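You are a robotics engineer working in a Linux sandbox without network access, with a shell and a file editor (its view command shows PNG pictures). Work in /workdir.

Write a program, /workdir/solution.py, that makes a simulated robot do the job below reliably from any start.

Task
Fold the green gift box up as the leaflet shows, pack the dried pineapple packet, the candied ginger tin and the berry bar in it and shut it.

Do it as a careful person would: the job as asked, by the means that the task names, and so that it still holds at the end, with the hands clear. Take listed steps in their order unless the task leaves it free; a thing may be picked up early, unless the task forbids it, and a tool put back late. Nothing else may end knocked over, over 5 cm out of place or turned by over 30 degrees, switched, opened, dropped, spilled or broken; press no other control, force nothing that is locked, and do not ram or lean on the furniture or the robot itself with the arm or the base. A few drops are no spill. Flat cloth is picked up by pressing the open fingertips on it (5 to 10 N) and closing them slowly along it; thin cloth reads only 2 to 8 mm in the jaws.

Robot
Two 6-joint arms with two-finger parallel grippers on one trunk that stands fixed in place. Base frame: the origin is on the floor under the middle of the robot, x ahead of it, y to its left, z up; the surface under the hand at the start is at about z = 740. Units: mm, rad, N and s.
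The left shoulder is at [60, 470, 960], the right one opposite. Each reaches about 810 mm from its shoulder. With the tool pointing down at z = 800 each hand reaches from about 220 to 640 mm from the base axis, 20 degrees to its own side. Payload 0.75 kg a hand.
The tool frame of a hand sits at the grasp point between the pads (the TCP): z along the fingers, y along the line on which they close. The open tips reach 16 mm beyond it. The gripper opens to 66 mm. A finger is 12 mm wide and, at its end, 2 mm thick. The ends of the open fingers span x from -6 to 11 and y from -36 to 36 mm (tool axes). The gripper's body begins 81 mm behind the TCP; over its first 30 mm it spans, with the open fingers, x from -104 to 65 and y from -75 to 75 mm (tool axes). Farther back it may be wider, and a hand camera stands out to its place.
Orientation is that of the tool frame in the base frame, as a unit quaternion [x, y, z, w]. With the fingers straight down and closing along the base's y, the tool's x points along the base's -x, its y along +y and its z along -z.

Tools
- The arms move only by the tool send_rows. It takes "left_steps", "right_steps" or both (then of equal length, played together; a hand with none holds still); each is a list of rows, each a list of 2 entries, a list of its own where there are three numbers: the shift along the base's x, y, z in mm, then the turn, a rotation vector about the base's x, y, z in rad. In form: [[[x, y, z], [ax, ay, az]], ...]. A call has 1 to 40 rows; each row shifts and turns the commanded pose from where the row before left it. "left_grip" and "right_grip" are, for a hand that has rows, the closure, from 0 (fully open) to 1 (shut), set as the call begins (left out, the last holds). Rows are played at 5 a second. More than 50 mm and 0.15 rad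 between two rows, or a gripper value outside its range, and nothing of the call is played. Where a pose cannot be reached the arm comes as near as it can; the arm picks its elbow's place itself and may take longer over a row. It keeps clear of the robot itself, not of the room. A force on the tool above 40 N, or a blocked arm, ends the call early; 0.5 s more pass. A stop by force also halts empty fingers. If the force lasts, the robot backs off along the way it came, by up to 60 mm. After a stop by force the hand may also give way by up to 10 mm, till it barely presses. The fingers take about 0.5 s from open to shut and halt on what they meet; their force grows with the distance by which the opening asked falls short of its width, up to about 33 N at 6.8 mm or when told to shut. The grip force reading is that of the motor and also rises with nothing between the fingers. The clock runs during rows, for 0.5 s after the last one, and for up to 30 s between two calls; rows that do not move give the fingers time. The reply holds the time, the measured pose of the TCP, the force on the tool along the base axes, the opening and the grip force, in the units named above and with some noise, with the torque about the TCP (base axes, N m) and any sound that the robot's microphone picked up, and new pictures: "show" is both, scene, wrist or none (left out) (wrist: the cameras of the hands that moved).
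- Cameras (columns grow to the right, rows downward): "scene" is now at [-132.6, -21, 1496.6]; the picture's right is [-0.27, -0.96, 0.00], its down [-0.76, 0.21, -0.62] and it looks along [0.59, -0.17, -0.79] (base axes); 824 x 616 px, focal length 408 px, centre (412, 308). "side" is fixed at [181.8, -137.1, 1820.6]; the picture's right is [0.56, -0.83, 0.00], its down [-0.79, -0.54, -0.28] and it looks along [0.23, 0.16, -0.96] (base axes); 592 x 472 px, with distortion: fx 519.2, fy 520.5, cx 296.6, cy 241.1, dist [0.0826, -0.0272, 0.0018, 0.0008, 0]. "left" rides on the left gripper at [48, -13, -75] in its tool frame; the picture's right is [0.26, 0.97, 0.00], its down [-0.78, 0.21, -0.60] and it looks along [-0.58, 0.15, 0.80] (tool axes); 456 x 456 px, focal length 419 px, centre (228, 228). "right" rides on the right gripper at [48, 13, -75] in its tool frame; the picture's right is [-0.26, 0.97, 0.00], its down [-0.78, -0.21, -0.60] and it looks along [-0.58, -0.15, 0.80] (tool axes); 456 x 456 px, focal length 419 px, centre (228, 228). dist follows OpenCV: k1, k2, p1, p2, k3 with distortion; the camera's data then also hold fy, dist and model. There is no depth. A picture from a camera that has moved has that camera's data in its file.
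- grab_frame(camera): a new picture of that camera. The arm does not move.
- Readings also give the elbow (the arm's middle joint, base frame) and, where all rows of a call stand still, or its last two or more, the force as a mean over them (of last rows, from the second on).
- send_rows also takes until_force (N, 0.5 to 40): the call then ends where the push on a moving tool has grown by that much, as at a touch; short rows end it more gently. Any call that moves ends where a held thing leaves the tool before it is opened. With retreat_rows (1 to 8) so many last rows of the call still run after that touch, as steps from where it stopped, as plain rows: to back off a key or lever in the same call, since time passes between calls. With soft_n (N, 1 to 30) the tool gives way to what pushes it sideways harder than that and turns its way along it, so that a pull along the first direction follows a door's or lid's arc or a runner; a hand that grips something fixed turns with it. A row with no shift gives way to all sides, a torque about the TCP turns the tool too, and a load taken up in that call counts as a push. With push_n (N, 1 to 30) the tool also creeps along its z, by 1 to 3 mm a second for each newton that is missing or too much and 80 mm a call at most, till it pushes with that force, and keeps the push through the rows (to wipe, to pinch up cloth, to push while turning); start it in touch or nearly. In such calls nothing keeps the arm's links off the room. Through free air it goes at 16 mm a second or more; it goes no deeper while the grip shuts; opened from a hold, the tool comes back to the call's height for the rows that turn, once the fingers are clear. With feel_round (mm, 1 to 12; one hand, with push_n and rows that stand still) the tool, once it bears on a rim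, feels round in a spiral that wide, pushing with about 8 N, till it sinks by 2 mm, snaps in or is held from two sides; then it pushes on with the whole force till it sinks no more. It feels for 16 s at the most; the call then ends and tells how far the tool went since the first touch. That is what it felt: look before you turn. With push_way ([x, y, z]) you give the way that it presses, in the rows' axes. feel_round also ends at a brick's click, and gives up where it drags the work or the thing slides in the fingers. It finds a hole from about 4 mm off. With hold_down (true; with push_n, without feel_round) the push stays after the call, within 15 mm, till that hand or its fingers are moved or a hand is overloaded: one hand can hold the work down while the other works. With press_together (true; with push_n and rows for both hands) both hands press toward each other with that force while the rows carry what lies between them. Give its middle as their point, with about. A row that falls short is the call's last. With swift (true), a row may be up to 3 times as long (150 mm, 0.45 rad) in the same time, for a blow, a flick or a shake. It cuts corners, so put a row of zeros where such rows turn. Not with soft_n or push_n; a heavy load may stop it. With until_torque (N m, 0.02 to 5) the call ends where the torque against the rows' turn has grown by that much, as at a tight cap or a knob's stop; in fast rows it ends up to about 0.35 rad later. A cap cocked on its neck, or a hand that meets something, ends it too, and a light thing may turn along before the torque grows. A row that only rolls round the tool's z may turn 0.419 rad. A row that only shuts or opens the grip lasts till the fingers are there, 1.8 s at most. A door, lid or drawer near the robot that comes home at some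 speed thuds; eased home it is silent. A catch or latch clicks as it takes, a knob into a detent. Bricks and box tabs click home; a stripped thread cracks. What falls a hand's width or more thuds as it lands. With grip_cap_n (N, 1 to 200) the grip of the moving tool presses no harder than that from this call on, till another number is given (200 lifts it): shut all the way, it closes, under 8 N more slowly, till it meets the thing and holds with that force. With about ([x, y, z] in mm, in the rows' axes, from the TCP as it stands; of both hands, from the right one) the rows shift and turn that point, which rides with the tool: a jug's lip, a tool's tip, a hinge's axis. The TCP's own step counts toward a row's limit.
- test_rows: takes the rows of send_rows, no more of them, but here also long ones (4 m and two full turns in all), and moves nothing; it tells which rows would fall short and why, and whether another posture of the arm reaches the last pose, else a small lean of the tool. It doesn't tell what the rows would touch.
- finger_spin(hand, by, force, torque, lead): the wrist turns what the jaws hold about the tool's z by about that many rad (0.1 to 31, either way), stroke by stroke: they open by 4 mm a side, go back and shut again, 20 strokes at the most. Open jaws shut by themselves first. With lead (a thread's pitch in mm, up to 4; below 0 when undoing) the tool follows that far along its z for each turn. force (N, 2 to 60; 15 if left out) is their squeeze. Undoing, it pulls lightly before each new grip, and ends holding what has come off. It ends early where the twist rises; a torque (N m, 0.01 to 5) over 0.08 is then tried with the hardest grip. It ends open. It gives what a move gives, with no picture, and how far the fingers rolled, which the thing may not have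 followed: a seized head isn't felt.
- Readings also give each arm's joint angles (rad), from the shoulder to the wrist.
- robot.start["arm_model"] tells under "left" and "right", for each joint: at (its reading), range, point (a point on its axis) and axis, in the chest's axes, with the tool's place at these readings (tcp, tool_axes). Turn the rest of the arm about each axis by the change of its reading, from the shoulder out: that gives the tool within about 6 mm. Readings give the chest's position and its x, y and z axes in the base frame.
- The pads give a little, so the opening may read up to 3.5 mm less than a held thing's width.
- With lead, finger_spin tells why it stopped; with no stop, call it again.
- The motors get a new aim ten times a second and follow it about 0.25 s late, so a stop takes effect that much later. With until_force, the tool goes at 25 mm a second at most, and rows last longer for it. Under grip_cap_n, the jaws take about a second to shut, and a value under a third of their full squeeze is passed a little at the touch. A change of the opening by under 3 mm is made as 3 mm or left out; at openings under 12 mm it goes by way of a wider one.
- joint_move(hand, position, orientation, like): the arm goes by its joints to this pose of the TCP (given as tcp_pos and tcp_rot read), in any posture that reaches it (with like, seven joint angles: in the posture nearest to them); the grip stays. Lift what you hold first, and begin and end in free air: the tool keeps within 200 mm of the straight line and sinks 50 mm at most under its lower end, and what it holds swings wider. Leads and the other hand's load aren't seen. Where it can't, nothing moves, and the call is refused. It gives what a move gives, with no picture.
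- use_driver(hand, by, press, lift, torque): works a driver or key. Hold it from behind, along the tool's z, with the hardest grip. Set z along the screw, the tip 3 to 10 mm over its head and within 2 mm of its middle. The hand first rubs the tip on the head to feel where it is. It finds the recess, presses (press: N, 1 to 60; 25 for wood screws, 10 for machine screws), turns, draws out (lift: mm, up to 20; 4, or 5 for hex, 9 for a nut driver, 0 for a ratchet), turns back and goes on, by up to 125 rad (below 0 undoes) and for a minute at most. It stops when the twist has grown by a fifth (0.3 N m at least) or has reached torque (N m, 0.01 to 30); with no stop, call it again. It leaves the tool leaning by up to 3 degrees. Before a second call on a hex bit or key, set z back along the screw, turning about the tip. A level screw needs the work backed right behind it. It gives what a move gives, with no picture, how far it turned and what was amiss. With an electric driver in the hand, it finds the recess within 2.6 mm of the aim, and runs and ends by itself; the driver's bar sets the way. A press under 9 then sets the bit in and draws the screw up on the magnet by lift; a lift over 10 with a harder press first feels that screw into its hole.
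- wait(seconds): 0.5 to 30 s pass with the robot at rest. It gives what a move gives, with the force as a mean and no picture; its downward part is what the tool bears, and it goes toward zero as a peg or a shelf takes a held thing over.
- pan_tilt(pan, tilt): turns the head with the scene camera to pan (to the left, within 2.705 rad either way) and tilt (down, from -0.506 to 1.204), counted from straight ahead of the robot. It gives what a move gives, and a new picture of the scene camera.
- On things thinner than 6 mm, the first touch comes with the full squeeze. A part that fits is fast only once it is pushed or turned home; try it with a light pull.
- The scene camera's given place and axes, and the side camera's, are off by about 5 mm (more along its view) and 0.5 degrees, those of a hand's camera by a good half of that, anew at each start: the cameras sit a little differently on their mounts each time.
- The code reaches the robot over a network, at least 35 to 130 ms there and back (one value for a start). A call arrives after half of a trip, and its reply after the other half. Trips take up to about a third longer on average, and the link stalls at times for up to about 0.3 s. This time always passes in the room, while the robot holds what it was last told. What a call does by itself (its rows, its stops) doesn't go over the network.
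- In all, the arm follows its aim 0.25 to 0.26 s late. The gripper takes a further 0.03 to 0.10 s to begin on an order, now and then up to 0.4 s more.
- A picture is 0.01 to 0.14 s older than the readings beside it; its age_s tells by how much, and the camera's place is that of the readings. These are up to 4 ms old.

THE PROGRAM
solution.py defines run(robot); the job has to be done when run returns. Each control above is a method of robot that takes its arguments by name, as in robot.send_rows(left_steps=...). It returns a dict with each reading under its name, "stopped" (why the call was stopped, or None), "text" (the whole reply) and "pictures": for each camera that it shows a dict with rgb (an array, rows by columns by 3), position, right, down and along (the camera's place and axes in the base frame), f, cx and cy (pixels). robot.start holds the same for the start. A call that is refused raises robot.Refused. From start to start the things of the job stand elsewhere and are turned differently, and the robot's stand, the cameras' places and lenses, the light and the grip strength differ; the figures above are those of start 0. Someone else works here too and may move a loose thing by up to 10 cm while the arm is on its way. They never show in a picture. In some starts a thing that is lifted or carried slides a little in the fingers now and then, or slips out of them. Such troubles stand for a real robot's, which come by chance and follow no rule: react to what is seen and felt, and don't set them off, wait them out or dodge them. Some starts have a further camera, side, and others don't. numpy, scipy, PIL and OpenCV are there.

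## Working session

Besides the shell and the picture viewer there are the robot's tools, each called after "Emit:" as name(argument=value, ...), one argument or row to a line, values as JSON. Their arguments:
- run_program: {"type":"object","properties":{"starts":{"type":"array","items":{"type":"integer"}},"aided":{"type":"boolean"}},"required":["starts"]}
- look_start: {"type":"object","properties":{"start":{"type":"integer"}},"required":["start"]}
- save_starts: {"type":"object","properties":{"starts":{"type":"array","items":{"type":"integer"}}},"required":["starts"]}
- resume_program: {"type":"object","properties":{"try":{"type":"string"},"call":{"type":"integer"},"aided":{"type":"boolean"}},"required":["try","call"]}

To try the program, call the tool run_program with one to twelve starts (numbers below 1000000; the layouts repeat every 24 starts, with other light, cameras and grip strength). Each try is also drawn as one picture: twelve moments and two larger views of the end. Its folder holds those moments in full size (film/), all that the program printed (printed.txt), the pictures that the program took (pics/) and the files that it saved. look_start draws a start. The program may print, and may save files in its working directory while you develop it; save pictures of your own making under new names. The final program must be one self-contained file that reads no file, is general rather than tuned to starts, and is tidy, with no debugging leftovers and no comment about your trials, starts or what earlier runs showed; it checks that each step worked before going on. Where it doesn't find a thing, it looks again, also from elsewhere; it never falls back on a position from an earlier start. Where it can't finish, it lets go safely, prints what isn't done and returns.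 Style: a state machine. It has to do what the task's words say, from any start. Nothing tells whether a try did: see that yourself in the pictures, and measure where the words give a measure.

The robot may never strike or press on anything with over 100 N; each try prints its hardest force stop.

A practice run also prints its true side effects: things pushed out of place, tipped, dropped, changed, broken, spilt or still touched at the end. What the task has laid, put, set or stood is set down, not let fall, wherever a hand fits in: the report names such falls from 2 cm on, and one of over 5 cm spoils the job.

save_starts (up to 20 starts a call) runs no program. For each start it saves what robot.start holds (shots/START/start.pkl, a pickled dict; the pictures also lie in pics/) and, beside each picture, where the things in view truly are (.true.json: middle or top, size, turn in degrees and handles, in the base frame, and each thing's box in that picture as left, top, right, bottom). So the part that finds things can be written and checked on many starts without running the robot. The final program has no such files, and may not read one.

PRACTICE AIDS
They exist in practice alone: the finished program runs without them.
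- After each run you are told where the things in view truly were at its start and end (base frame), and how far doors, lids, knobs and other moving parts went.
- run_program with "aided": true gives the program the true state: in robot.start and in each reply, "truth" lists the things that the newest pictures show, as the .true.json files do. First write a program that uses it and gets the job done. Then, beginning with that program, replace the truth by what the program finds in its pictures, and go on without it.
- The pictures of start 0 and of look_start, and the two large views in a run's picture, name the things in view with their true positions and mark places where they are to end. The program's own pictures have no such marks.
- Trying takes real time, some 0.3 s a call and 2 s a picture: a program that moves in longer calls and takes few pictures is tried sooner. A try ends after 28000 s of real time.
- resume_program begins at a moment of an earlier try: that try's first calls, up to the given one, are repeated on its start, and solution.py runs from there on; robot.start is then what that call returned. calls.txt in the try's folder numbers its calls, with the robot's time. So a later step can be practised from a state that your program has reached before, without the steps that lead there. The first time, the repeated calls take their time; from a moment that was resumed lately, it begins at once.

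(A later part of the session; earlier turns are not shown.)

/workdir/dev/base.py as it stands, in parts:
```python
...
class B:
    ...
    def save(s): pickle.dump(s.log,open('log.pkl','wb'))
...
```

View /workdir/runs/113_start6042/film.png

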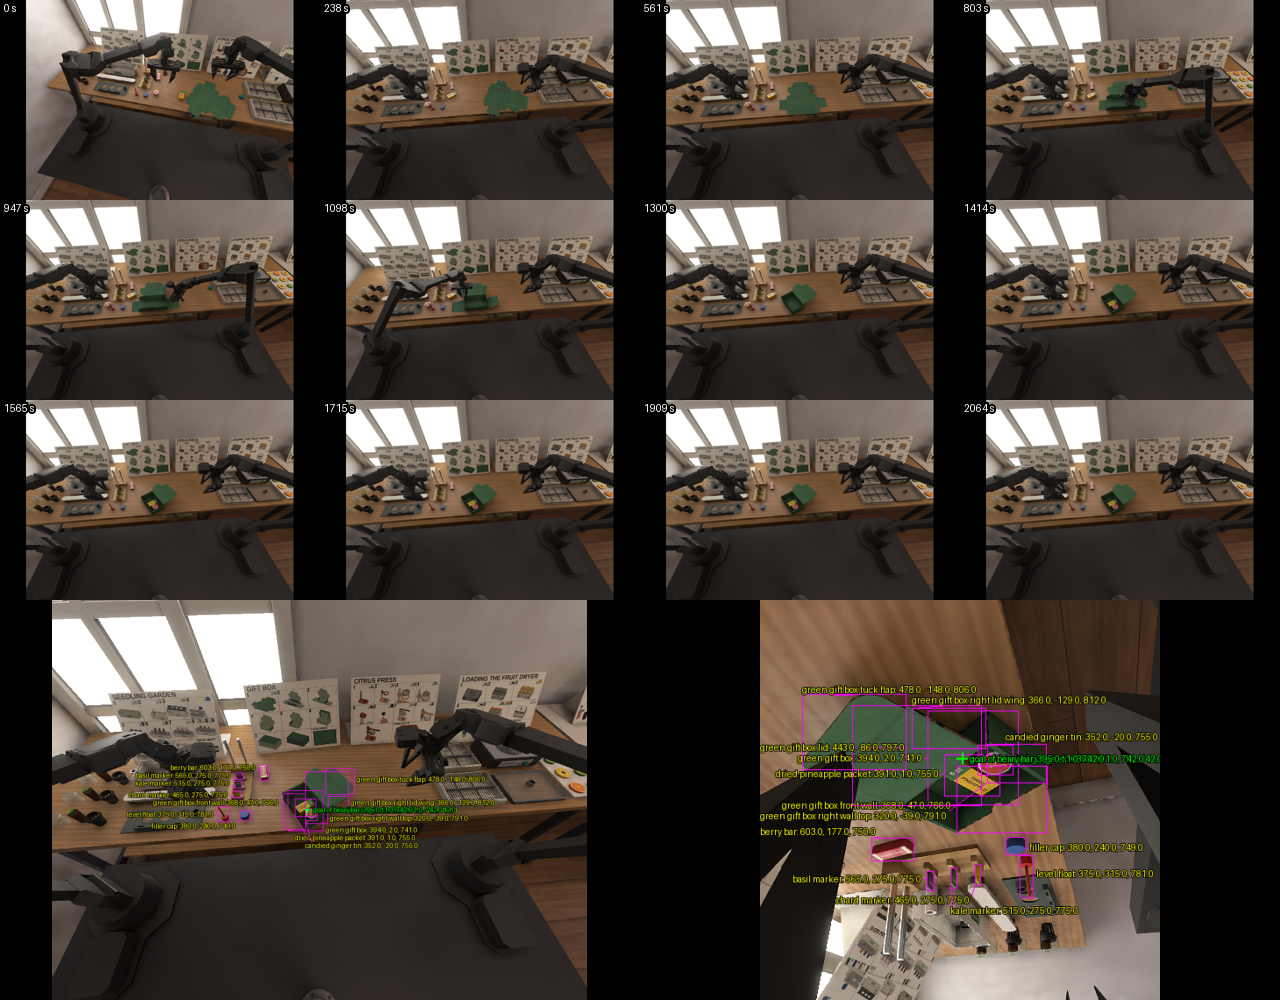

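```bash
cd /workdir && cat src/48_pack.py src/50_job.py
```

```text
# ---------------------------------------------------------------- packing

PLAY = 6  # by which the jaws open in the box


def in_order(names):
    """Goods in the order in which they are packed."""
    return sorted(names, key=lambda name: GOODS.index(KIND[name]))


class Filler(Folder):
    """Puts the goods into the open tray."""

    def slot(self, name):
        """Where one of the goods is to lie in the box: the packet near the middle, the others to either side of it.

        That leaves room for the fingers and for the lid's flaps."""
        packet = TIPPED[PACKET] if TIPPED[PACKET] in self.packed else PACKET
        across = to_table(SHAPE[packet], self.packed.get(packet, vec(4, 2, 0)))[:, 0]
        x = {PACKET: 4, TIN: np.clip(across.max() + 26, 44, 52), BAR: np.clip(across.min() - 28, -45, -38)}
        return vec(x[KIND[name]], 2)

    def way_into_box(self, grasp, place):
        tip, R = on_good(grasp, self.in_box(place), TABLE + CARD)
        return [(tip + UP * height, R) for height in (68, 54, 40, 28, 18, 10, 5, 0)]

    def find_slot(self, name, grasps):
        """The first of the grasps with which one of the goods can be set down in its slot, and its place there."""
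        arm, points = self.arms[LEFT], np.vstack([self.box.raised(), self.things(name)])
        for grasp, closing in itertools.product(grasps, (90, 270) if name == TIN else (0, 180)):
            place = np.r_[self.slot(name), closing * DEG - np.arctan2(grasp.axes[1, 1], grasp.axes[0, 1])]
            goals = self.joints(LEFT, self.way_into_box(grasp, place))
            if goals is not None and abs(goals[0][5]) < 2.8:
                body, fingers = arm.clearance(goals[-1], SIZE[name][0] + PLAY, points)
                if min(body, arm.headroom(goals[-1])) > 6 and fingers > -4:
                    return grasp, place
        return None

    def pack(self, name):
        name = self.see_good(name)
        found = self.find_slot(name, self.free_grasps(name, self.goods[name]))
        if found is None:
            self.fetch(name)
        else:
            self.put_in(name, *found)

    def put_in(self, name, grasp, place):
        self.pick(name, grasp)
        self.reach(LEFT, *self.way_into_box(grasp, place)[0])
        self.check_held()
        self.confirm_box()
        down = self.way_into_box(self.grasp_seen(name, grasp), place)
        self.stroke(LEFT, unloaded(down[:1]))
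        self.settle(LEFT)
        self.stroke(LEFT, unloaded(down[1:4]))
        self.settle(LEFT)
        self.stroke(LEFT, unloaded(down[4:]) + [(*down[-1], -1.5 * UP)])
        self.let_go(self.in_box(place), self.arms[LEFT].gap + PLAY)
        self.slide(LEFT, down[-1][0] + 60 * UP, step=12)

    def reseat(self, name):
        """Take one of the goods up again in the box and set it down in its slot, if the jaws get at it."""
        place = self.in_box(self.packed[name])
        found = self.find_slot(name, self.free_grasps(name, place, -1))
        self.reseated[name] += 1
        if found is not None:
            self.goods[name] = place
            del self.packed[name]
            self.put_in(name, *found)

    def find_packed(self, view, name):
        """Score and place of one of the goods in the box. The packet's green end is hard to tell from the card, so the
        turn that it was left with is preferred."""
        anywhere = find_good(view, name, self.box.place, 75, TABLE + CARD)[1]
        left_at = self.in_box(self.packed[name]) if name in self.packed else self.goods.get(name, anywhere)
        near, other = (find_again(view, name, place, 25, TABLE + CARD) for place in (left_at, anywhere))
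        return near if near[0] > other[0] - 0.08 else other

    def see_packed(self):
        """Look into the box from above and note which of the goods lie in it, and where."""
        names = set(self.packed) | {name for name in self.unsure
                                    if np.linalg.norm((self.goods.get(name, self.box.place) - self.box.place)[:2]) < 140}
        if not names & self.unsure:
            return
        self.park(RIGHT)
        view = self.view_from_above(LEFT, self.box.place)
        self.park(LEFT)
        found = {name: self.find_packed(view, name) for name in names}
        self.unsure, self.packed = self.unsure | names, {}
        for name, (score, place) in sorted(found.items(), key=lambda item: -item[1][0]):
            local = np.r_[to_local(place[:2], self.box.place), place[2] - self.box.place[2]]
            trace("  packed", name, score, local[:2], round(local[2] / DEG))
            free = all(outside(SHAPE[other], to_local(local[:2], own)) > 0 for other, own in self.packed.items())
            if score > GOOD_SCORE and free and (abs(local[:2]) < (75, 45)).all():
                self.packed[name] = local
                self.goods.pop(name, None)
                self.unsure.remove(name)

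    def misplaced(self):
        """One of the packed goods that lies where the lid's flaps have to go, on another, or in the slot of another."""
        for name in in_order(name for name in self.packed if self.reseated[name] < 2)[::-1]:
            rim = to_table(along_polygon(SHAPE[name], 6)[0], self.packed[name])
            room = [75.5 - abs(rim[:, 0]).max(), rim[:, 1].min() + 47]
            for other in {*self.packed, *self.goods} - {name}:
                needed = -4 if other in self.packed else 8 if KIND[other] == BAR else 2
                place = self.packed.get(other, np.r_[self.slot(other), 0])
                room.append(outside(SHAPE[other], to_local(rim, place)).min() - needed)
            if min(room) < 0:
                return name
        return None


# ---------------------------------------------------------------- the state machine

class Job(Closer):
    """Each state looks at the work, then either does one step and stays, or passes on to the state it returns."""

    VISITS = 20  # to one state, before the job is given up

    def astray(self, stage, distance, turn):
        """Whether the box is off its place for a stage. After failed steps less is allowed, and in the end more."""
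        miss, share = self.stage(stage) - self.box.place, (1, 0.4, 0.16, 3)[self.failures % 4]
        return np.linalg.norm(miss[:2]) > distance * share or abs(wrap(miss[2])) > turn * share * DEG

    def survey(self):
        """find the box, the goods and what else stands on the table"""
        for name in HANDS:
            self.synchronise(name)
        self.park(*HANDS)
        scene = self.see_blank()
        matches = {name: find_good(scene, name, (450, 50), 330) for name in GOODS}
        self.goods = {name: place for name, (score, place) in matches.items() if score > GOOD_SCORE}
        self.bench = Bench(scene, self.box.place, self.goods)
        self.map_bench(itertools.chain(self.calibrate_arm(LEFT), self.calibrate_arm(RIGHT)))
        self.map_bench([self.view_from_above(LEFT, spot) for spot in ((340, 330), (480, 330), (400, 170))])
        for name in GOODS:
            self.see_good(name)
        self.bench.goods = dict(self.goods)
        self.bench.update()
        return self.align

    def align_step(self):
        """Clear the way or drag the blank on. Tells whether there was anything to do."""
        legs = self.route() if self.astray("flat", 12, 3) else []
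        if self.make_room([place for leg in legs for place in leg] or [self.box.place]):
            return True
        if legs:
            self.drag_blank(legs[0])
        return bool(legs)

    def align(self):
        """bring the flat box to the work place"""
        self.find_unsure()
        self.park(*HANDS)
        self.see_blank()
        if self.align_step():
            return self.align
        for name in HANDS:
            self.calibrate_arm(name)
        return self.front_and_back

    def front_and_back(self):
        """fold the front and back walls up"""
        angles = self.look()
        if angles["front"] > 72 and angles["back"] > 62:
            return self.ears
        if angles["back"] < 40 and self.astray("flat", 25, 8):
            self.align_step()
        elif angles["back"] > 62:
            self.raise_front()
        elif angles[WING] < 17:
            self.scoop_wing()
        elif angles[WING] < 48:
            self.raise_wing()
        elif angles["front"] < 15:
            self.crease_front()
        else:
            self.raise_back()
        return self.front_and_back

    def next_ear(self):
        """The first ear that is not folded in yet."""
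        ears = [(name, wall) for name in (RIGHT, LEFT) for wall in ("back", "front")]
        return next((ear for ear in ears if self.box.angles["%s %s ear" % ear] < 74), None)

    def ears(self):
        """fold the four ears in"""
        self.look()
        if self.astray("walls", 22, 7):
            self.shift_by_front()
        elif self.next_ear():
            self.fold_ear(*self.next_ear())
        else:
            return self.sides
        return self.ears

    def stands(self, name):
        """Whether a side wall stays rolled over by itself."""
        angles = self.box.angles
        return angles[name + " outer"] > 78 and angles[name + " top"] + angles[name + " inner"] > 150

    def sides(self):
        """fold the side walls over the ears"""
        angles = self.look()
        self.locked &= {name for name in HANDS if self.stands(name)}
        name = next((name for name in (RIGHT, LEFT) if name not in self.locked), None)
        if name is None:
            return self.fill
        clicks = self.clicks
        if self.stands(name):
            self.press_side(name)
            self.locked.add(name)
        elif self.astray("walls", 22, 7):
            self.shift_by_front()
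        elif angles[name + " outer"] < 14:
            self.crease_side(name)
        else:
            self.fold_side(name)
        if self.clicks > clicks:
            self.locked.add(name)
        return self.sides

    def fill(self):
        """pack the goods"""
        self.look()
        self.see_packed()
        self.find_unsure()
        self.park(LEFT)
        if len(self.packed) == len(GOODS) and not self.misplaced():
            return self.lid
        if self.astray("fill", 20, 8):
            self.shift_by_wall("fill")
        elif self.misplaced():
            self.reseat(self.misplaced())
        else:
            self.pack(in_order(self.goods)[0])
        return self.fill

    def lid(self):
        """fold the lid's flaps and shut the box"""
        angles = self.look()
        if angles["lid"] > 87:
            return self.finish
        if angles["lid"] > 55:
            self.press_lid()
        elif self.astray("lid", *((14, 6) if angles["tuck"] < 50 else (25, 9))):
            self.shift_by_wall("lid")
        elif angles["lid"] < -30:
            self.raise_lid()
        elif angles["right wing"] < 79:
            self.fold_wing(RIGHT)
        elif angles["left wing"] < 79:
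            self.fold_wing(LEFT)
        elif angles["tuck"] < 50:
            self.fold_tuck()
        else:
            self.shut_lid()
        return self.lid

    def finish(self):
        """see that the box stays shut"""
        self.dwell()
        angles = self.look()
        if angles["lid"] < 86:
            return self.lid
        if min(angles["left wing"], angles["right wing"], angles["tuck"]) < 70:
            print("Not done: a flap of the lid seems to be outside")
        else:
            print("Done: the box is folded, packed and shut")
        return None

    def free_hands(self):
        """Set down what is being carried, let go of the card and draw both hands back."""
        if self.in_hand:
            self.put_back()
        for name in HANDS:
            with contextlib.suppress(Failed):
                if self.arms[name].tip()[2] < TABLE + 200:
                    gap = self.arms[name].gap
                    self.leave(name, 45, (gap > 0.35) * (OPEN if len(self.locked) < 2 else max(gap, 22)))

    def run(self):
        state, visits, told = self.survey, collections.Counter(), set()
        while state is not None and visits[state] < self.VISITS:
            visits[state] += 1
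            try:
                state, self.failures = state(), 0
            except Exception as trouble:
                if str(trouble) not in told:
                    print(f"Trouble while trying to {state.__doc__}: {trouble}")
                told.add(str(trouble))
                self.failures += 1
                    self.free_hands()
        if state is not None:
                self.park(*HANDS)
            print("Not done: could not", state.__doc__)
```

```bash
cd /workdir && cat src/44_goods.py src/32_things.py
```

```text
# ---------------------------------------------------------------- picking and placing the goods

# How high the finger ends are over the bottom of what they hold
GRIP_HEIGHT = {PACKET: 16.0, TIN: 15.0, BAR: 11.0, TIPPED[PACKET]: 22.0, TIPPED[TIN]: 18.0, TIPPED[BAR]: 18.0}
GENTLE_GRIP = 5


# A hand's jaws on one of the goods: their ends and axes in its own frame, and their opening
Grasp = collections.namedtuple("Grasp", "hand tip axes gap")


def square_grasps(name):
    """The grasps with which one of the goods can be packed, the widest and most upright first."""
    turns = range(0, 360, 15) if name == TIN else (90, 270)
    return [Grasp(LEFT, UP * GRIP_HEIGHT[name], rz(turn * DEG) @ ry(lean * DEG) @ DOWN, SIZE[name][0] + play)
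            for play, leans in ((18, (0, 12, -12, 24, -24, 35, -35)), (9, (0, 15, -15))) for lean in leans for turn in turns]


def far_grasps(name):
    """Grasps that reach farther: by either hand, off the middle, or with one jaw higher than the other."""
    turns, tilts, shifts = (range(0, 360, 20), [0], [0]) if name == TIN else ((90, 270), (0, 12, -12, 22, -22), (0, 16, -16))
    grasps, gap = [], SIZE[name][0] + 18
    for tilt, shift, lean, turn, hand in sorted(itertools.product(tilts, shifts, (0, 15, -15, 30, -30, 42, -42), turns, HANDS),
                                                key=lambda option: np.abs(option[:3]) @ (4, 1, 1)):
        axes = rz(turn * DEG) @ ry(lean * DEG) @ rx(tilt * DEG) @ DOWN
        grasps.append(Grasp(hand, vec(0, shift, max(GRIP_HEIGHT[name] - 2, tip_drop(axes, gap) + 1)), axes, gap))
    return grasps


def on_good(grasp, place, base=TABLE):
    """A grasp's pose in the base frame when the thing lies at the place."""
    return np.r_[place[:2], base] + rz(place[2]) @ grasp.tip, rz(place[2]) @ grasp.axes


def way_in(pose, height):
    """Poses that come down on a grasp from a height: slanted as the fingers are, but no more than the reach allows."""
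    tip, R = pose
    return [(tip + unit(UP - R[:, 2]) * h, R) for h in np.linspace(height, 0, 2 + int(height / 14))]


class Packer(Toucher):
    """Moves the goods about."""

    def grasp_room(self, grasp, place, points, height=40):
        """How far the hand stays from the points on its way down to a grasp; negative where it cannot get there."""
        arm, goals = self.arms[grasp.hand], self.joints(grasp.hand, way_in(on_good(grasp, place), height))
        if goals is None or goals[0][2] < 0.56:
            return -1
        body, fingers = np.min([arm.clearance(q, grasp.gap, points) for q in (goals[0], goals[-1])], axis=0)
        return min(body - 6, fingers, arm.headroom(goals[-1]) - 6)

    def free_grasps(self, name, place, margin=4, grasps=None):
        """Those of the grasps, or else of the square ones, that have room round one of the goods at the place."""
        points = {hand: own[own[:, 2] > TABLE + 4] for hand in HANDS for own in [self.obstacles(hand, without=name)]}
        return [grasp for grasp in grasps or square_grasps(name) if self.grasp_room(grasp, place, points[grasp.hand]) > margin]

    def pick(self, name, grasp):
        """Take one of the goods off the table and lift it a little."""
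        hand, place = grasp.hand, self.goods[name]
        down = way_in(on_good(grasp, place), 40)
        self.unsure.add(name)
        self.reach(hand, *down[0], grasp.gap)
        self.settle(hand, 1.5)
        score, seen = find_again(self.hand_view(hand), name, place, 20)
        trace("  before pick", name, hand, score, seen - place, grasp.tip, np.round(grasp.axes[2], 2))
        if score < 0.4 or np.linalg.norm(seen[:2] - place[:2]) > 6 + 3 * min(self.failures, 2):
            raise Failed(f"the {name} is not where it was")
        self.stroke(hand, unloaded(down))
        self.settle(hand, 1.5)
        self.grip(hand, 0, rest=8, grip_cap_n=GENTLE_GRIP)
        p, R = self.arms[hand].pose()
        self.arms[hand].carried, self.in_hand = (good_surface(name, place) - p) @ R, (name, grasp, self.goods.pop(name))
        self.check_held()
        self.stroke(hand, unloaded(down[::-1]))
        self.check_held()

    def check_held(self):
        name, grasp, _ = self.in_hand
        if not -6 < self.arms[grasp.hand].gap - SIZE[name][0] < 7:
            raise Failed(f"the {name} is not in the jaws")

    def carried_at(self, grasp):
        """The place of what is being carried, the level of its bottom, and its axes."""
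        axes = self.arms[grasp.hand].pose()[1] @ grasp.axes.T
        x, y, level = self.arms[grasp.hand].tip() - axes @ grasp.tip
        return vec(x, y, np.arctan2(axes[1, 0], axes[0, 0])), level, axes

    def grasp_seen(self, name, grasp):
        """The grasp as the hand's camera shows it: what is carried may have slid in the jaws."""
        place, level, axes = self.carried_at(grasp)
        score, seen = find_again(self.hand_view(grasp.hand), name, place, 22, level)
        slid = np.r_[seen[:2] - place[:2], 0] @ axes
        trace("  in hand", name, score, slid @ grasp.axes, self.arms[grasp.hand].gap)
        along = unit(np.cross(grasp.axes[:, 1], UP))
        return grasp._replace(tip=grasp.tip - (slid @ along) * along) if score > GOOD_SCORE and abs(slid @ along) > 3 else grasp

    def let_go(self, place, gap):
        """Open the jaws on what they carry, which is then about at the place."""
        name, grasp, _ = self.in_hand
        self.goods[name] = place
        self.arms[grasp.hand].carried = self.in_hand = None
        self.grip(grasp.hand, gap, grip_cap_n=200)

    def set_down(self, name, grasp, place):
        self.check_held()
        self.reach(grasp.hand, *way_in(on_good(grasp, place), 40)[0])
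        self.check_held()
        down = way_in(on_good(self.grasp_seen(name, grasp), place), 40)
        self.settle(grasp.hand, 1.5)
        self.stroke(grasp.hand, unloaded(down) + [(*down[-1], -1.5 * UP)])
        self.let_go(place, grasp.gap - 3)
        self.stroke(grasp.hand, unloaded(down[::-1]))

    def put_back(self):
        """Return what is being carried to where it lay, or else lower it on the spot. If it is gone, note where."""
        name, grasp, place = self.in_hand
        with contextlib.suppress(Failed):
            self.set_down(name, grasp, place)
        if self.in_hand:
            tip, gap = self.arms[grasp.hand].tip(), self.arms[grasp.hand].gap
            with contextlib.suppress(Failed):
                if gap < SIZE[name][0] - 6:
                    self.slide(grasp.hand, tip + 50 * UP)
                else:
                    self.slide(grasp.hand, np.r_[tip[:2], TABLE + grasp.tip[2]], until_force=6)
            self.let_go(self.carried_at(grasp)[0], gap + 8)

    def table_room(self, name, places):
        """How far one of the goods would lie, at each of the places, from the other things and the table's edge."""
        rims = np.array([to_table(along_polygon(SHAPE[name], 12)[0], place) for place in places])
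        room = np.minimum(self.bench.room(rims), rims[..., 0] - self.bench.near_edge + 4)
        for other, place in self.goods.items():
            if other != name:
                room = np.minimum(room, outside(SHAPE[other], to_local(rims, place)))
        return rims, room.min(1)

    def find_parking(self, name, grasps, keep_clear, graze):
        """A grasp and a place for one of the goods, away from the points on the table that have to stay clear.

        With graze, and if there is no other place, it may lie so that the card brushes it."""
        points = {hand: self.obstacles(hand, without=name) for hand in HANDS}
        places = np.array(list(itertools.product(range(236, 620, 8), range(0, 380, 8), np.arange(0, 360, 30) * DEG)))
        places = places[(self.bench.room(places) > 18) & (keep_clear.query(places[:, :2])[0] > 16)]
        if not len(places):
            return None
        rims, room = self.table_room(name, places)
        distance = keep_clear.query(rims)[0]
        clear = distance.min(1) - 4 - 30 * (distance < 5).mean(1)
        cost = 0.25 * np.maximum(np.linalg.norm(places[:, :2] - SHOULDER[LEFT][:2], axis=1), 540)
        cost -= np.minimum(np.minimum(room + 4, clear), 26)
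        for tried in self.spots_tried:
            cost += 12 * (np.linalg.norm(places[:, :2] - tried, axis=1) < 35)
        for spare, least in [(10, 10), (4, 4)] + [(4, -14)] * graze:
            for place in places[[k for k in np.argsort(cost) if room[k] + 4 > spare and clear[k] > least][:1000]]:
                for grasp in grasps[:6] + grasps[-2:]:
                    if self.grasp_room(grasp, place, points[grasp.hand], 75) > 0.7 * spare and self.free_grasps(name, place):
                        self.spots_tried.append(place[:2])
                        return grasp, place
        return None

    def fetch(self, name):
        """Bring one of the goods to where it can be taken squarely: in any grasp that reaches it, or else by dragging."""
        self.map_bench(self.view_from_above(LEFT, self.goods[name], turn) for turn in (-0.8, 0, 0.8))
        self.park(*HANDS)
        card = cKDTree(self.box.surface()[:, :2])
        grasps = self.free_grasps(name, self.goods[name], 2, far_grasps(name))
        found = grasps and self.find_parking(name, grasps, card, False)
        if found:
            trace("fetch", name, self.goods[name], found[1])
            self.pick(name, found[0])
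            self.set_down(name, *found)
        else:
            self.drag_good(name, card)
        self.park(*HANDS)

    def drag_good(self, name, card):
        """Drag one of the goods with a fingertip to where the jaws can take it, if possible clear of the card's points."""
        place = self.goods[name]
        for overlap, length, heading in itertools.product((0, 1), (35, 60, 90, 125, 160), range(60, 301, 20)):
            places = place + np.outer(np.linspace(0, length, 2 + length // 8), np.r_[rz(heading * DEG)[:2, 0], 0])
            rims, room = self.table_room(name, places)
            room = room if overlap else np.minimum(room, card.query(rims)[0].min(1) - 3)
            if room.min() < min(room[0] - 2, 10) or len(self.free_grasps(name, places[-1], 10)) < 2:
                continue
            behind = rz(heading * DEG)[:2, 0] * 0.35 * SIZE[name][2]  # so that it does not tip over
            path = [np.r_[place[:2] - behind, TABLE + SIZE[name][2]] for place in places]
            for hand in HANDS:
                poses = self.pressing_poses(hand, [path], self.obstacles(hand, without=name))
                if poses is not None:
                    self.unsure.add(name)
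                    self.drag({hand: poses}, 4.5)
                    self.goods[name] = places[-1]
                    return
        raise Failed(f"the {name} is out of reach")


# ---------------------------------------------------------------- the goods and the bench

def rectangle(width, low, high):
    return np.array([(width / 2, low), (width / 2, high), (-width / 2, high), (-width / 2, low)])


def circle(diameter):
    return diameter / 2 * np.array([rz(a)[:2, 0] for a in np.arange(24) * np.pi / 12])


GOODS = PACKET, TIN, BAR = "pineapple packet", "ginger tin", "berry bar"
TIPPED = {name: name + " on its side" for name in GOODS}  # what they are called after a fall that leaves them so
KIND = {lying: name for name in GOODS for lying in (name, TIPPED[name])}
SIZE = {PACKET: vec(36, 74, 26), TIN: vec(44, 44, 26), BAR: vec(30, 76, 20)}
SIZE |= {TIPPED[name]: SIZE[name][::-1] for name in GOODS}
SHAPE = {name: circle(44) if name == TIN else rectangle(size[0], -size[1] / 2, size[1] / 2) for name, size in SIZE.items()}
SIDE_COLOUR = {PACKET: (130, 100, 15), TIN: (110, 78, 48), BAR: (120, 28, 28)}
TOP_PATCHES = {
    PACKET: [(SHAPE[PACKET], (205, 170, 35)), (rectangle(36, 17, 37), (60, 130, 70))],
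    TIN: [(SHAPE[TIN], (200, 190, 180)), (circle(38), (200, 70, 35)), (circle(22), (205, 110, 75))],
    BAR: [(SHAPE[BAR], (215, 200, 170)), (rectangle(28, -30, 30), (175, 40, 50)), (rectangle(8, -26, 26), (195, 115, 110))],
    TIPPED[PACKET]: [(SHAPE[TIPPED[PACKET]], (205, 170, 35))],
    TIPPED[TIN]: [(rectangle(26, -17, 17), (125, 118, 110)), (rectangle(26, -6, 6), (175, 168, 158))],
    TIPPED[BAR]: [(SHAPE[TIPPED[BAR]], (175, 40, 50))]}


def hues(rgb):
    """Colour features that light of another strength or cast only shifts."""
    level = np.log(np.float32(rgb) + 20)
    return np.stack([level[..., 0] - level[..., 1], level[..., 1] - level[..., 2], 0.7 * level[..., 1]], -1)


def draw_good(name, yaw, foot, ground, glare, scale, half):
    """One of the goods as a map of its top's level shows it; foot is where its bottom then seems to be."""
    drawing = np.full((4 * half + 2, 4 * half + 2, 3), ground, np.uint8)
    layers = [(SHAPE[name], vec(*SIDE_COLOUR[KIND[name]]), foot * depth) for depth in (1, 0.66, 0.33)]
    layers += [(shape, colour + glare * (235 - vec(*colour)), (0, 0)) for shape, colour in TOP_PATCHES[name]]
    for shape, colour, shift in layers:
        corners = to_table(shape, np.r_[shift, yaw]) * 2 / scale + 2 * half + 0.5
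        cv2.fillPoly(drawing, [np.int32(np.round(corners * 16))],
                     (colour * (ground.max() / 160) ** 0.7).tolist(), cv2.LINE_AA, 4)
    return cv2.GaussianBlur(cv2.resize(drawing, (2 * half + 1,) * 2, interpolation=cv2.INTER_AREA), (0, 0), 0.8)


def match_good(view, name, middle, radius, scale, yaws, base, border=None):
    """Best score and place (x, y, yaw) of one of the goods, lying flat within the radius of the middle.

    With a border, only so much of its surroundings counts."""
    height = SIZE[name][2]
    half, reach = int((SIZE[name][1] / 2 + 10) / scale), int((radius + SIZE[name][1] / 2 + 10) / scale)
    top = view.from_above(view.image, middle - reach * scale, (2 * reach + 1,) * 2, scale, base + height)
    seen = (top.max(2) > 60) | (np.ptp(top, axis=2) > 20)
    best = 0.0, np.r_[middle, 0]
    if seen.mean() < 0.05:
        return best
    ground = np.median(top[seen], axis=0)
    top[~seen] = ground
    noise = np.random.default_rng(0).normal(0, 0.04, top.shape).astype(np.float32)
    features, foot = hues(top) + noise, (view.at[:2] - middle) * height / (view.at[2] - base)
    grid = np.dstack(np.meshgrid(*[np.arange(-half, half + 1) * scale] * 2))
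    for yaw in [0.0] if name == TIN else yaws:
        mask = border and np.uint8(outside(SHAPE[name], to_local(grid, vec(0, 0, yaw))) < border)
        for glare in (0, 0.35):
            drawing = hues(draw_good(name, yaw, foot, ground, glare, scale, half))
            _, score, _, where = cv2.minMaxLoc(cv2.matchTemplate(features, drawing, cv2.TM_CCOEFF_NORMED, mask=mask))
            if score > best[0]:
                best = score, np.r_[middle + (np.array(where) + half - reach) * scale, yaw]
    return best


def find_good(view, name, middle, radius, base=TABLE):
    """Search for one of the goods, first coarsely, then finely. Gives the score and the place."""
    _, place = match_good(view, name, np.array(middle[:2], float), radius, 2.5, np.arange(0, 360, 15) * DEG, base)
    _, place = match_good(view, name, place[:2], 20, 2.0, np.arange(0, 360, 10) * DEG, base)
    return match_good(view, name, place[:2], 5, 0.8, place[2] + np.arange(-9, 10, 1.5) * DEG, base)


def find_again(view, name, place, radius, base=TABLE):
    """Search for one of the goods near a place, turned much as it is there, and maybe close beside other things."""
    _, place = match_good(view, name, place[:2], radius, 2.0, place[2] + np.arange(-20, 21, 10) * DEG, base)
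    return match_good(view, name, place[:2], 5, 0.8, place[2] + np.arange(-9, 10, 1.5) * DEG, base, 6)


def good_surface(name, place, base=TABLE):
    outline = to_table(along_polygon(SHAPE[name], 5)[0], place)
    rings = [(outline, z) for z in np.linspace(0, SIZE[name][2], 4)] + [((outline + place[:2]) / 2, SIZE[name][2])]
    return np.vstack([np.column_stack([ring, np.full(len(ring), base + z)]) for ring, z in rings])


# The wooden parts holder with its steel posts, which mirror the table: blocks counted from its purple marker.
HOLDER_BLOCKS = np.array([[(-115, -50, 0), (85, 50, 24)], [(45, -50, 0), (85, 50, 36)], [(-102, -12, 0), (2, 12, 58)],
                          [(59, -34, 0), (73, -20, 180)], [(59, 20, 0), (73, 34, 180)]], float)


class Bench:
    """The heights of what stands on the table, carved out of views of the bare wood and of the flat blank."""

    CELL, CORNER, CELLS = 6.0, vec(170, -660), (100, 205)
    LEVELS = np.arange(4, 90, 8.0)

    def __init__(self, scene, blank, goods):
        self.blank, self.goods = blank, dict(goods)  # the places in which they were first found
        self.cells = np.dstack(np.meshgrid(*(self.CORNER[k] + self.CELL * np.arange(self.CELLS[k]) for k in (0, 1))))
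        self.near_edge = self.find_edge(scene)
        self.solid = np.array([self.cells[..., 0] > self.near_edge + 2 * self.CELL] * len(self.LEVELS))
        self.red = self.shades = 0  # how much of the float's red, and of the markers' colours, was seen in each place
        self.add(scene)
        self.update()

    def mapped(self, view, image, z):
        return view.from_above(image, self.CORNER, self.CELLS, self.CELL, TABLE + z)

    def find_edge(self, scene):
        """Where the table's top begins: behind the last dark strip, since a bright shelf may show beneath the top."""
        brightness = np.log(np.percentile(self.mapped(scene, scene.image[..., 0], 0)[40:180, :40], 80, axis=0) + 10)
        dark = np.flatnonzero(brightness < np.percentile(brightness, 85) - 0.4)
        return self.CORNER[0] + self.CELL * (dark.max(initial=0) + 0.5)

    def add(self, view):
        """Take in what another view shows; it counts from the next update on."""
        bare = view.bare_mask(self.blank)
        for level, z in zip(self.solid, self.LEVELS):
            level &= self.mapped(view, bare, z) < 128
        steep = np.linalg.norm(self.cells - view.at[:2], axis=2) < 1.3 * (view.at[2] - TABLE)
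        self.red += steep * self.mapped(view, np.float32(view.greenness < -0.36), 12)
        red, green, blue = np.moveaxis(view.image / (view.image.sum(2, keepdims=True) + 30), 2, 0)
        shades = np.dstack([np.minimum(red, blue) - green - 0.01, green - red, np.minimum(green - 2.2 * blue, green - 0.7 * red)])
        self.shades += (view.from_above(shades.clip(0, 0.06), self.CORNER, 3 * np.array(self.CELLS), 2, TABLE + 46)
                        * np.kron(steep, np.ones((3, 3), bool))[..., None])

    def update(self):
        """Work out the heights. The red float's stem is too thin to be carved, so all of the float counts as tall."""
        x, y = np.moveaxis(self.cells, 2, 0)
        from_goods = np.min([x + 999] + [outside(SHAPE[name], to_local(self.cells, place))
                                         for name, place in self.goods.items()], axis=0)
        solid = self.solid & (from_goods > 14)
        solid[3:] &= np.cumprod(solid[3:], axis=0) > 0
        height = cv2.morphologyEx((solid * (self.LEVELS[:, None, None] + 6)).max(0), cv2.MORPH_OPEN, np.ones((3, 3)))
        red = cv2.dilate(np.uint8(self.red > 1.5), np.ones((3, 3))) > 0
        height[(height > 0) & (from_goods > 36) & red] = self.LEVELS[-1] + 6
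        holder = self.find_holder()
        for low, high in HOLDER_BLOCKS if holder is not None else []:
            local = to_local(self.cells, holder)
            inside = ((local > low[:2] - 3) & (local < high[:2] + 3)).all(2)
            height[inside] = np.maximum(height[inside], high[2])
        self.free = self.CELL * (cv2.distanceTransform(np.uint8(height == 0), cv2.DIST_L2, 5) - 0.5)
        lowest = cv2.erode(height, np.ones((3, 3)))
        sparse = np.indices(x.shape).sum(0) % 2 == 0
        self.points = np.vstack([
            np.column_stack([x[shown], y[shown], TABLE + np.minimum(z, height[shown])])
            for z in np.arange(10, 210, 12) for shown in [(height > z - 12) & (height > 0) & (lowest <= z) & sparse]])

    def find_holder(self):
        """Place of the holder's purple marker, with x pointing away from its green and yellow ones; or None."""
        purple, green, yellow = np.moveaxis(cv2.GaussianBlur(self.shades, (0, 0), 3), 2, 0)
        v, u = np.unravel_index(np.argsort(purple, axis=None)[-1500:], purple.shape)
        spots, yaws = np.column_stack([u, v])[:, None], np.arange(0, 360, 2) * DEG
        back = -np.column_stack([np.cos(yaws), np.sin(yaws)])
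        row = sample(purple, spots) ** 2 * sample(green, spots + 25 * back).clip(0, 0.12) * sample(yellow, spots + 50 * back)
        spot, yaw = np.unravel_index(np.argmax(row), row.shape)
        return np.r_[self.CORNER + 2 * spots[spot, 0], yaws[yaw]] if row.max() ** 0.25 > 0.006 else None

    def room(self, points):
        """How far points of the table's top lie from the nearest thing on it."""
        return sample(self.free, (np.asarray(points)[..., :2] - self.CORNER) / self.CELL)
```

```bash
cd /workdir && python3 - <<'E'
from PIL import Image
import glob
fs=['792_left','796_left','807_left','811_left','777_left','781_left']
W=Image.new('RGB',(456*3,456*2))
for i,f in enumerate(fs):
    W.paste(Image.open(f'runs/113_start6042/pics/{f}.png').convert('RGB'),(456*(i%3),456*(i//3)))
W.save('v/a.png')
E
```

```text
(no output)
```

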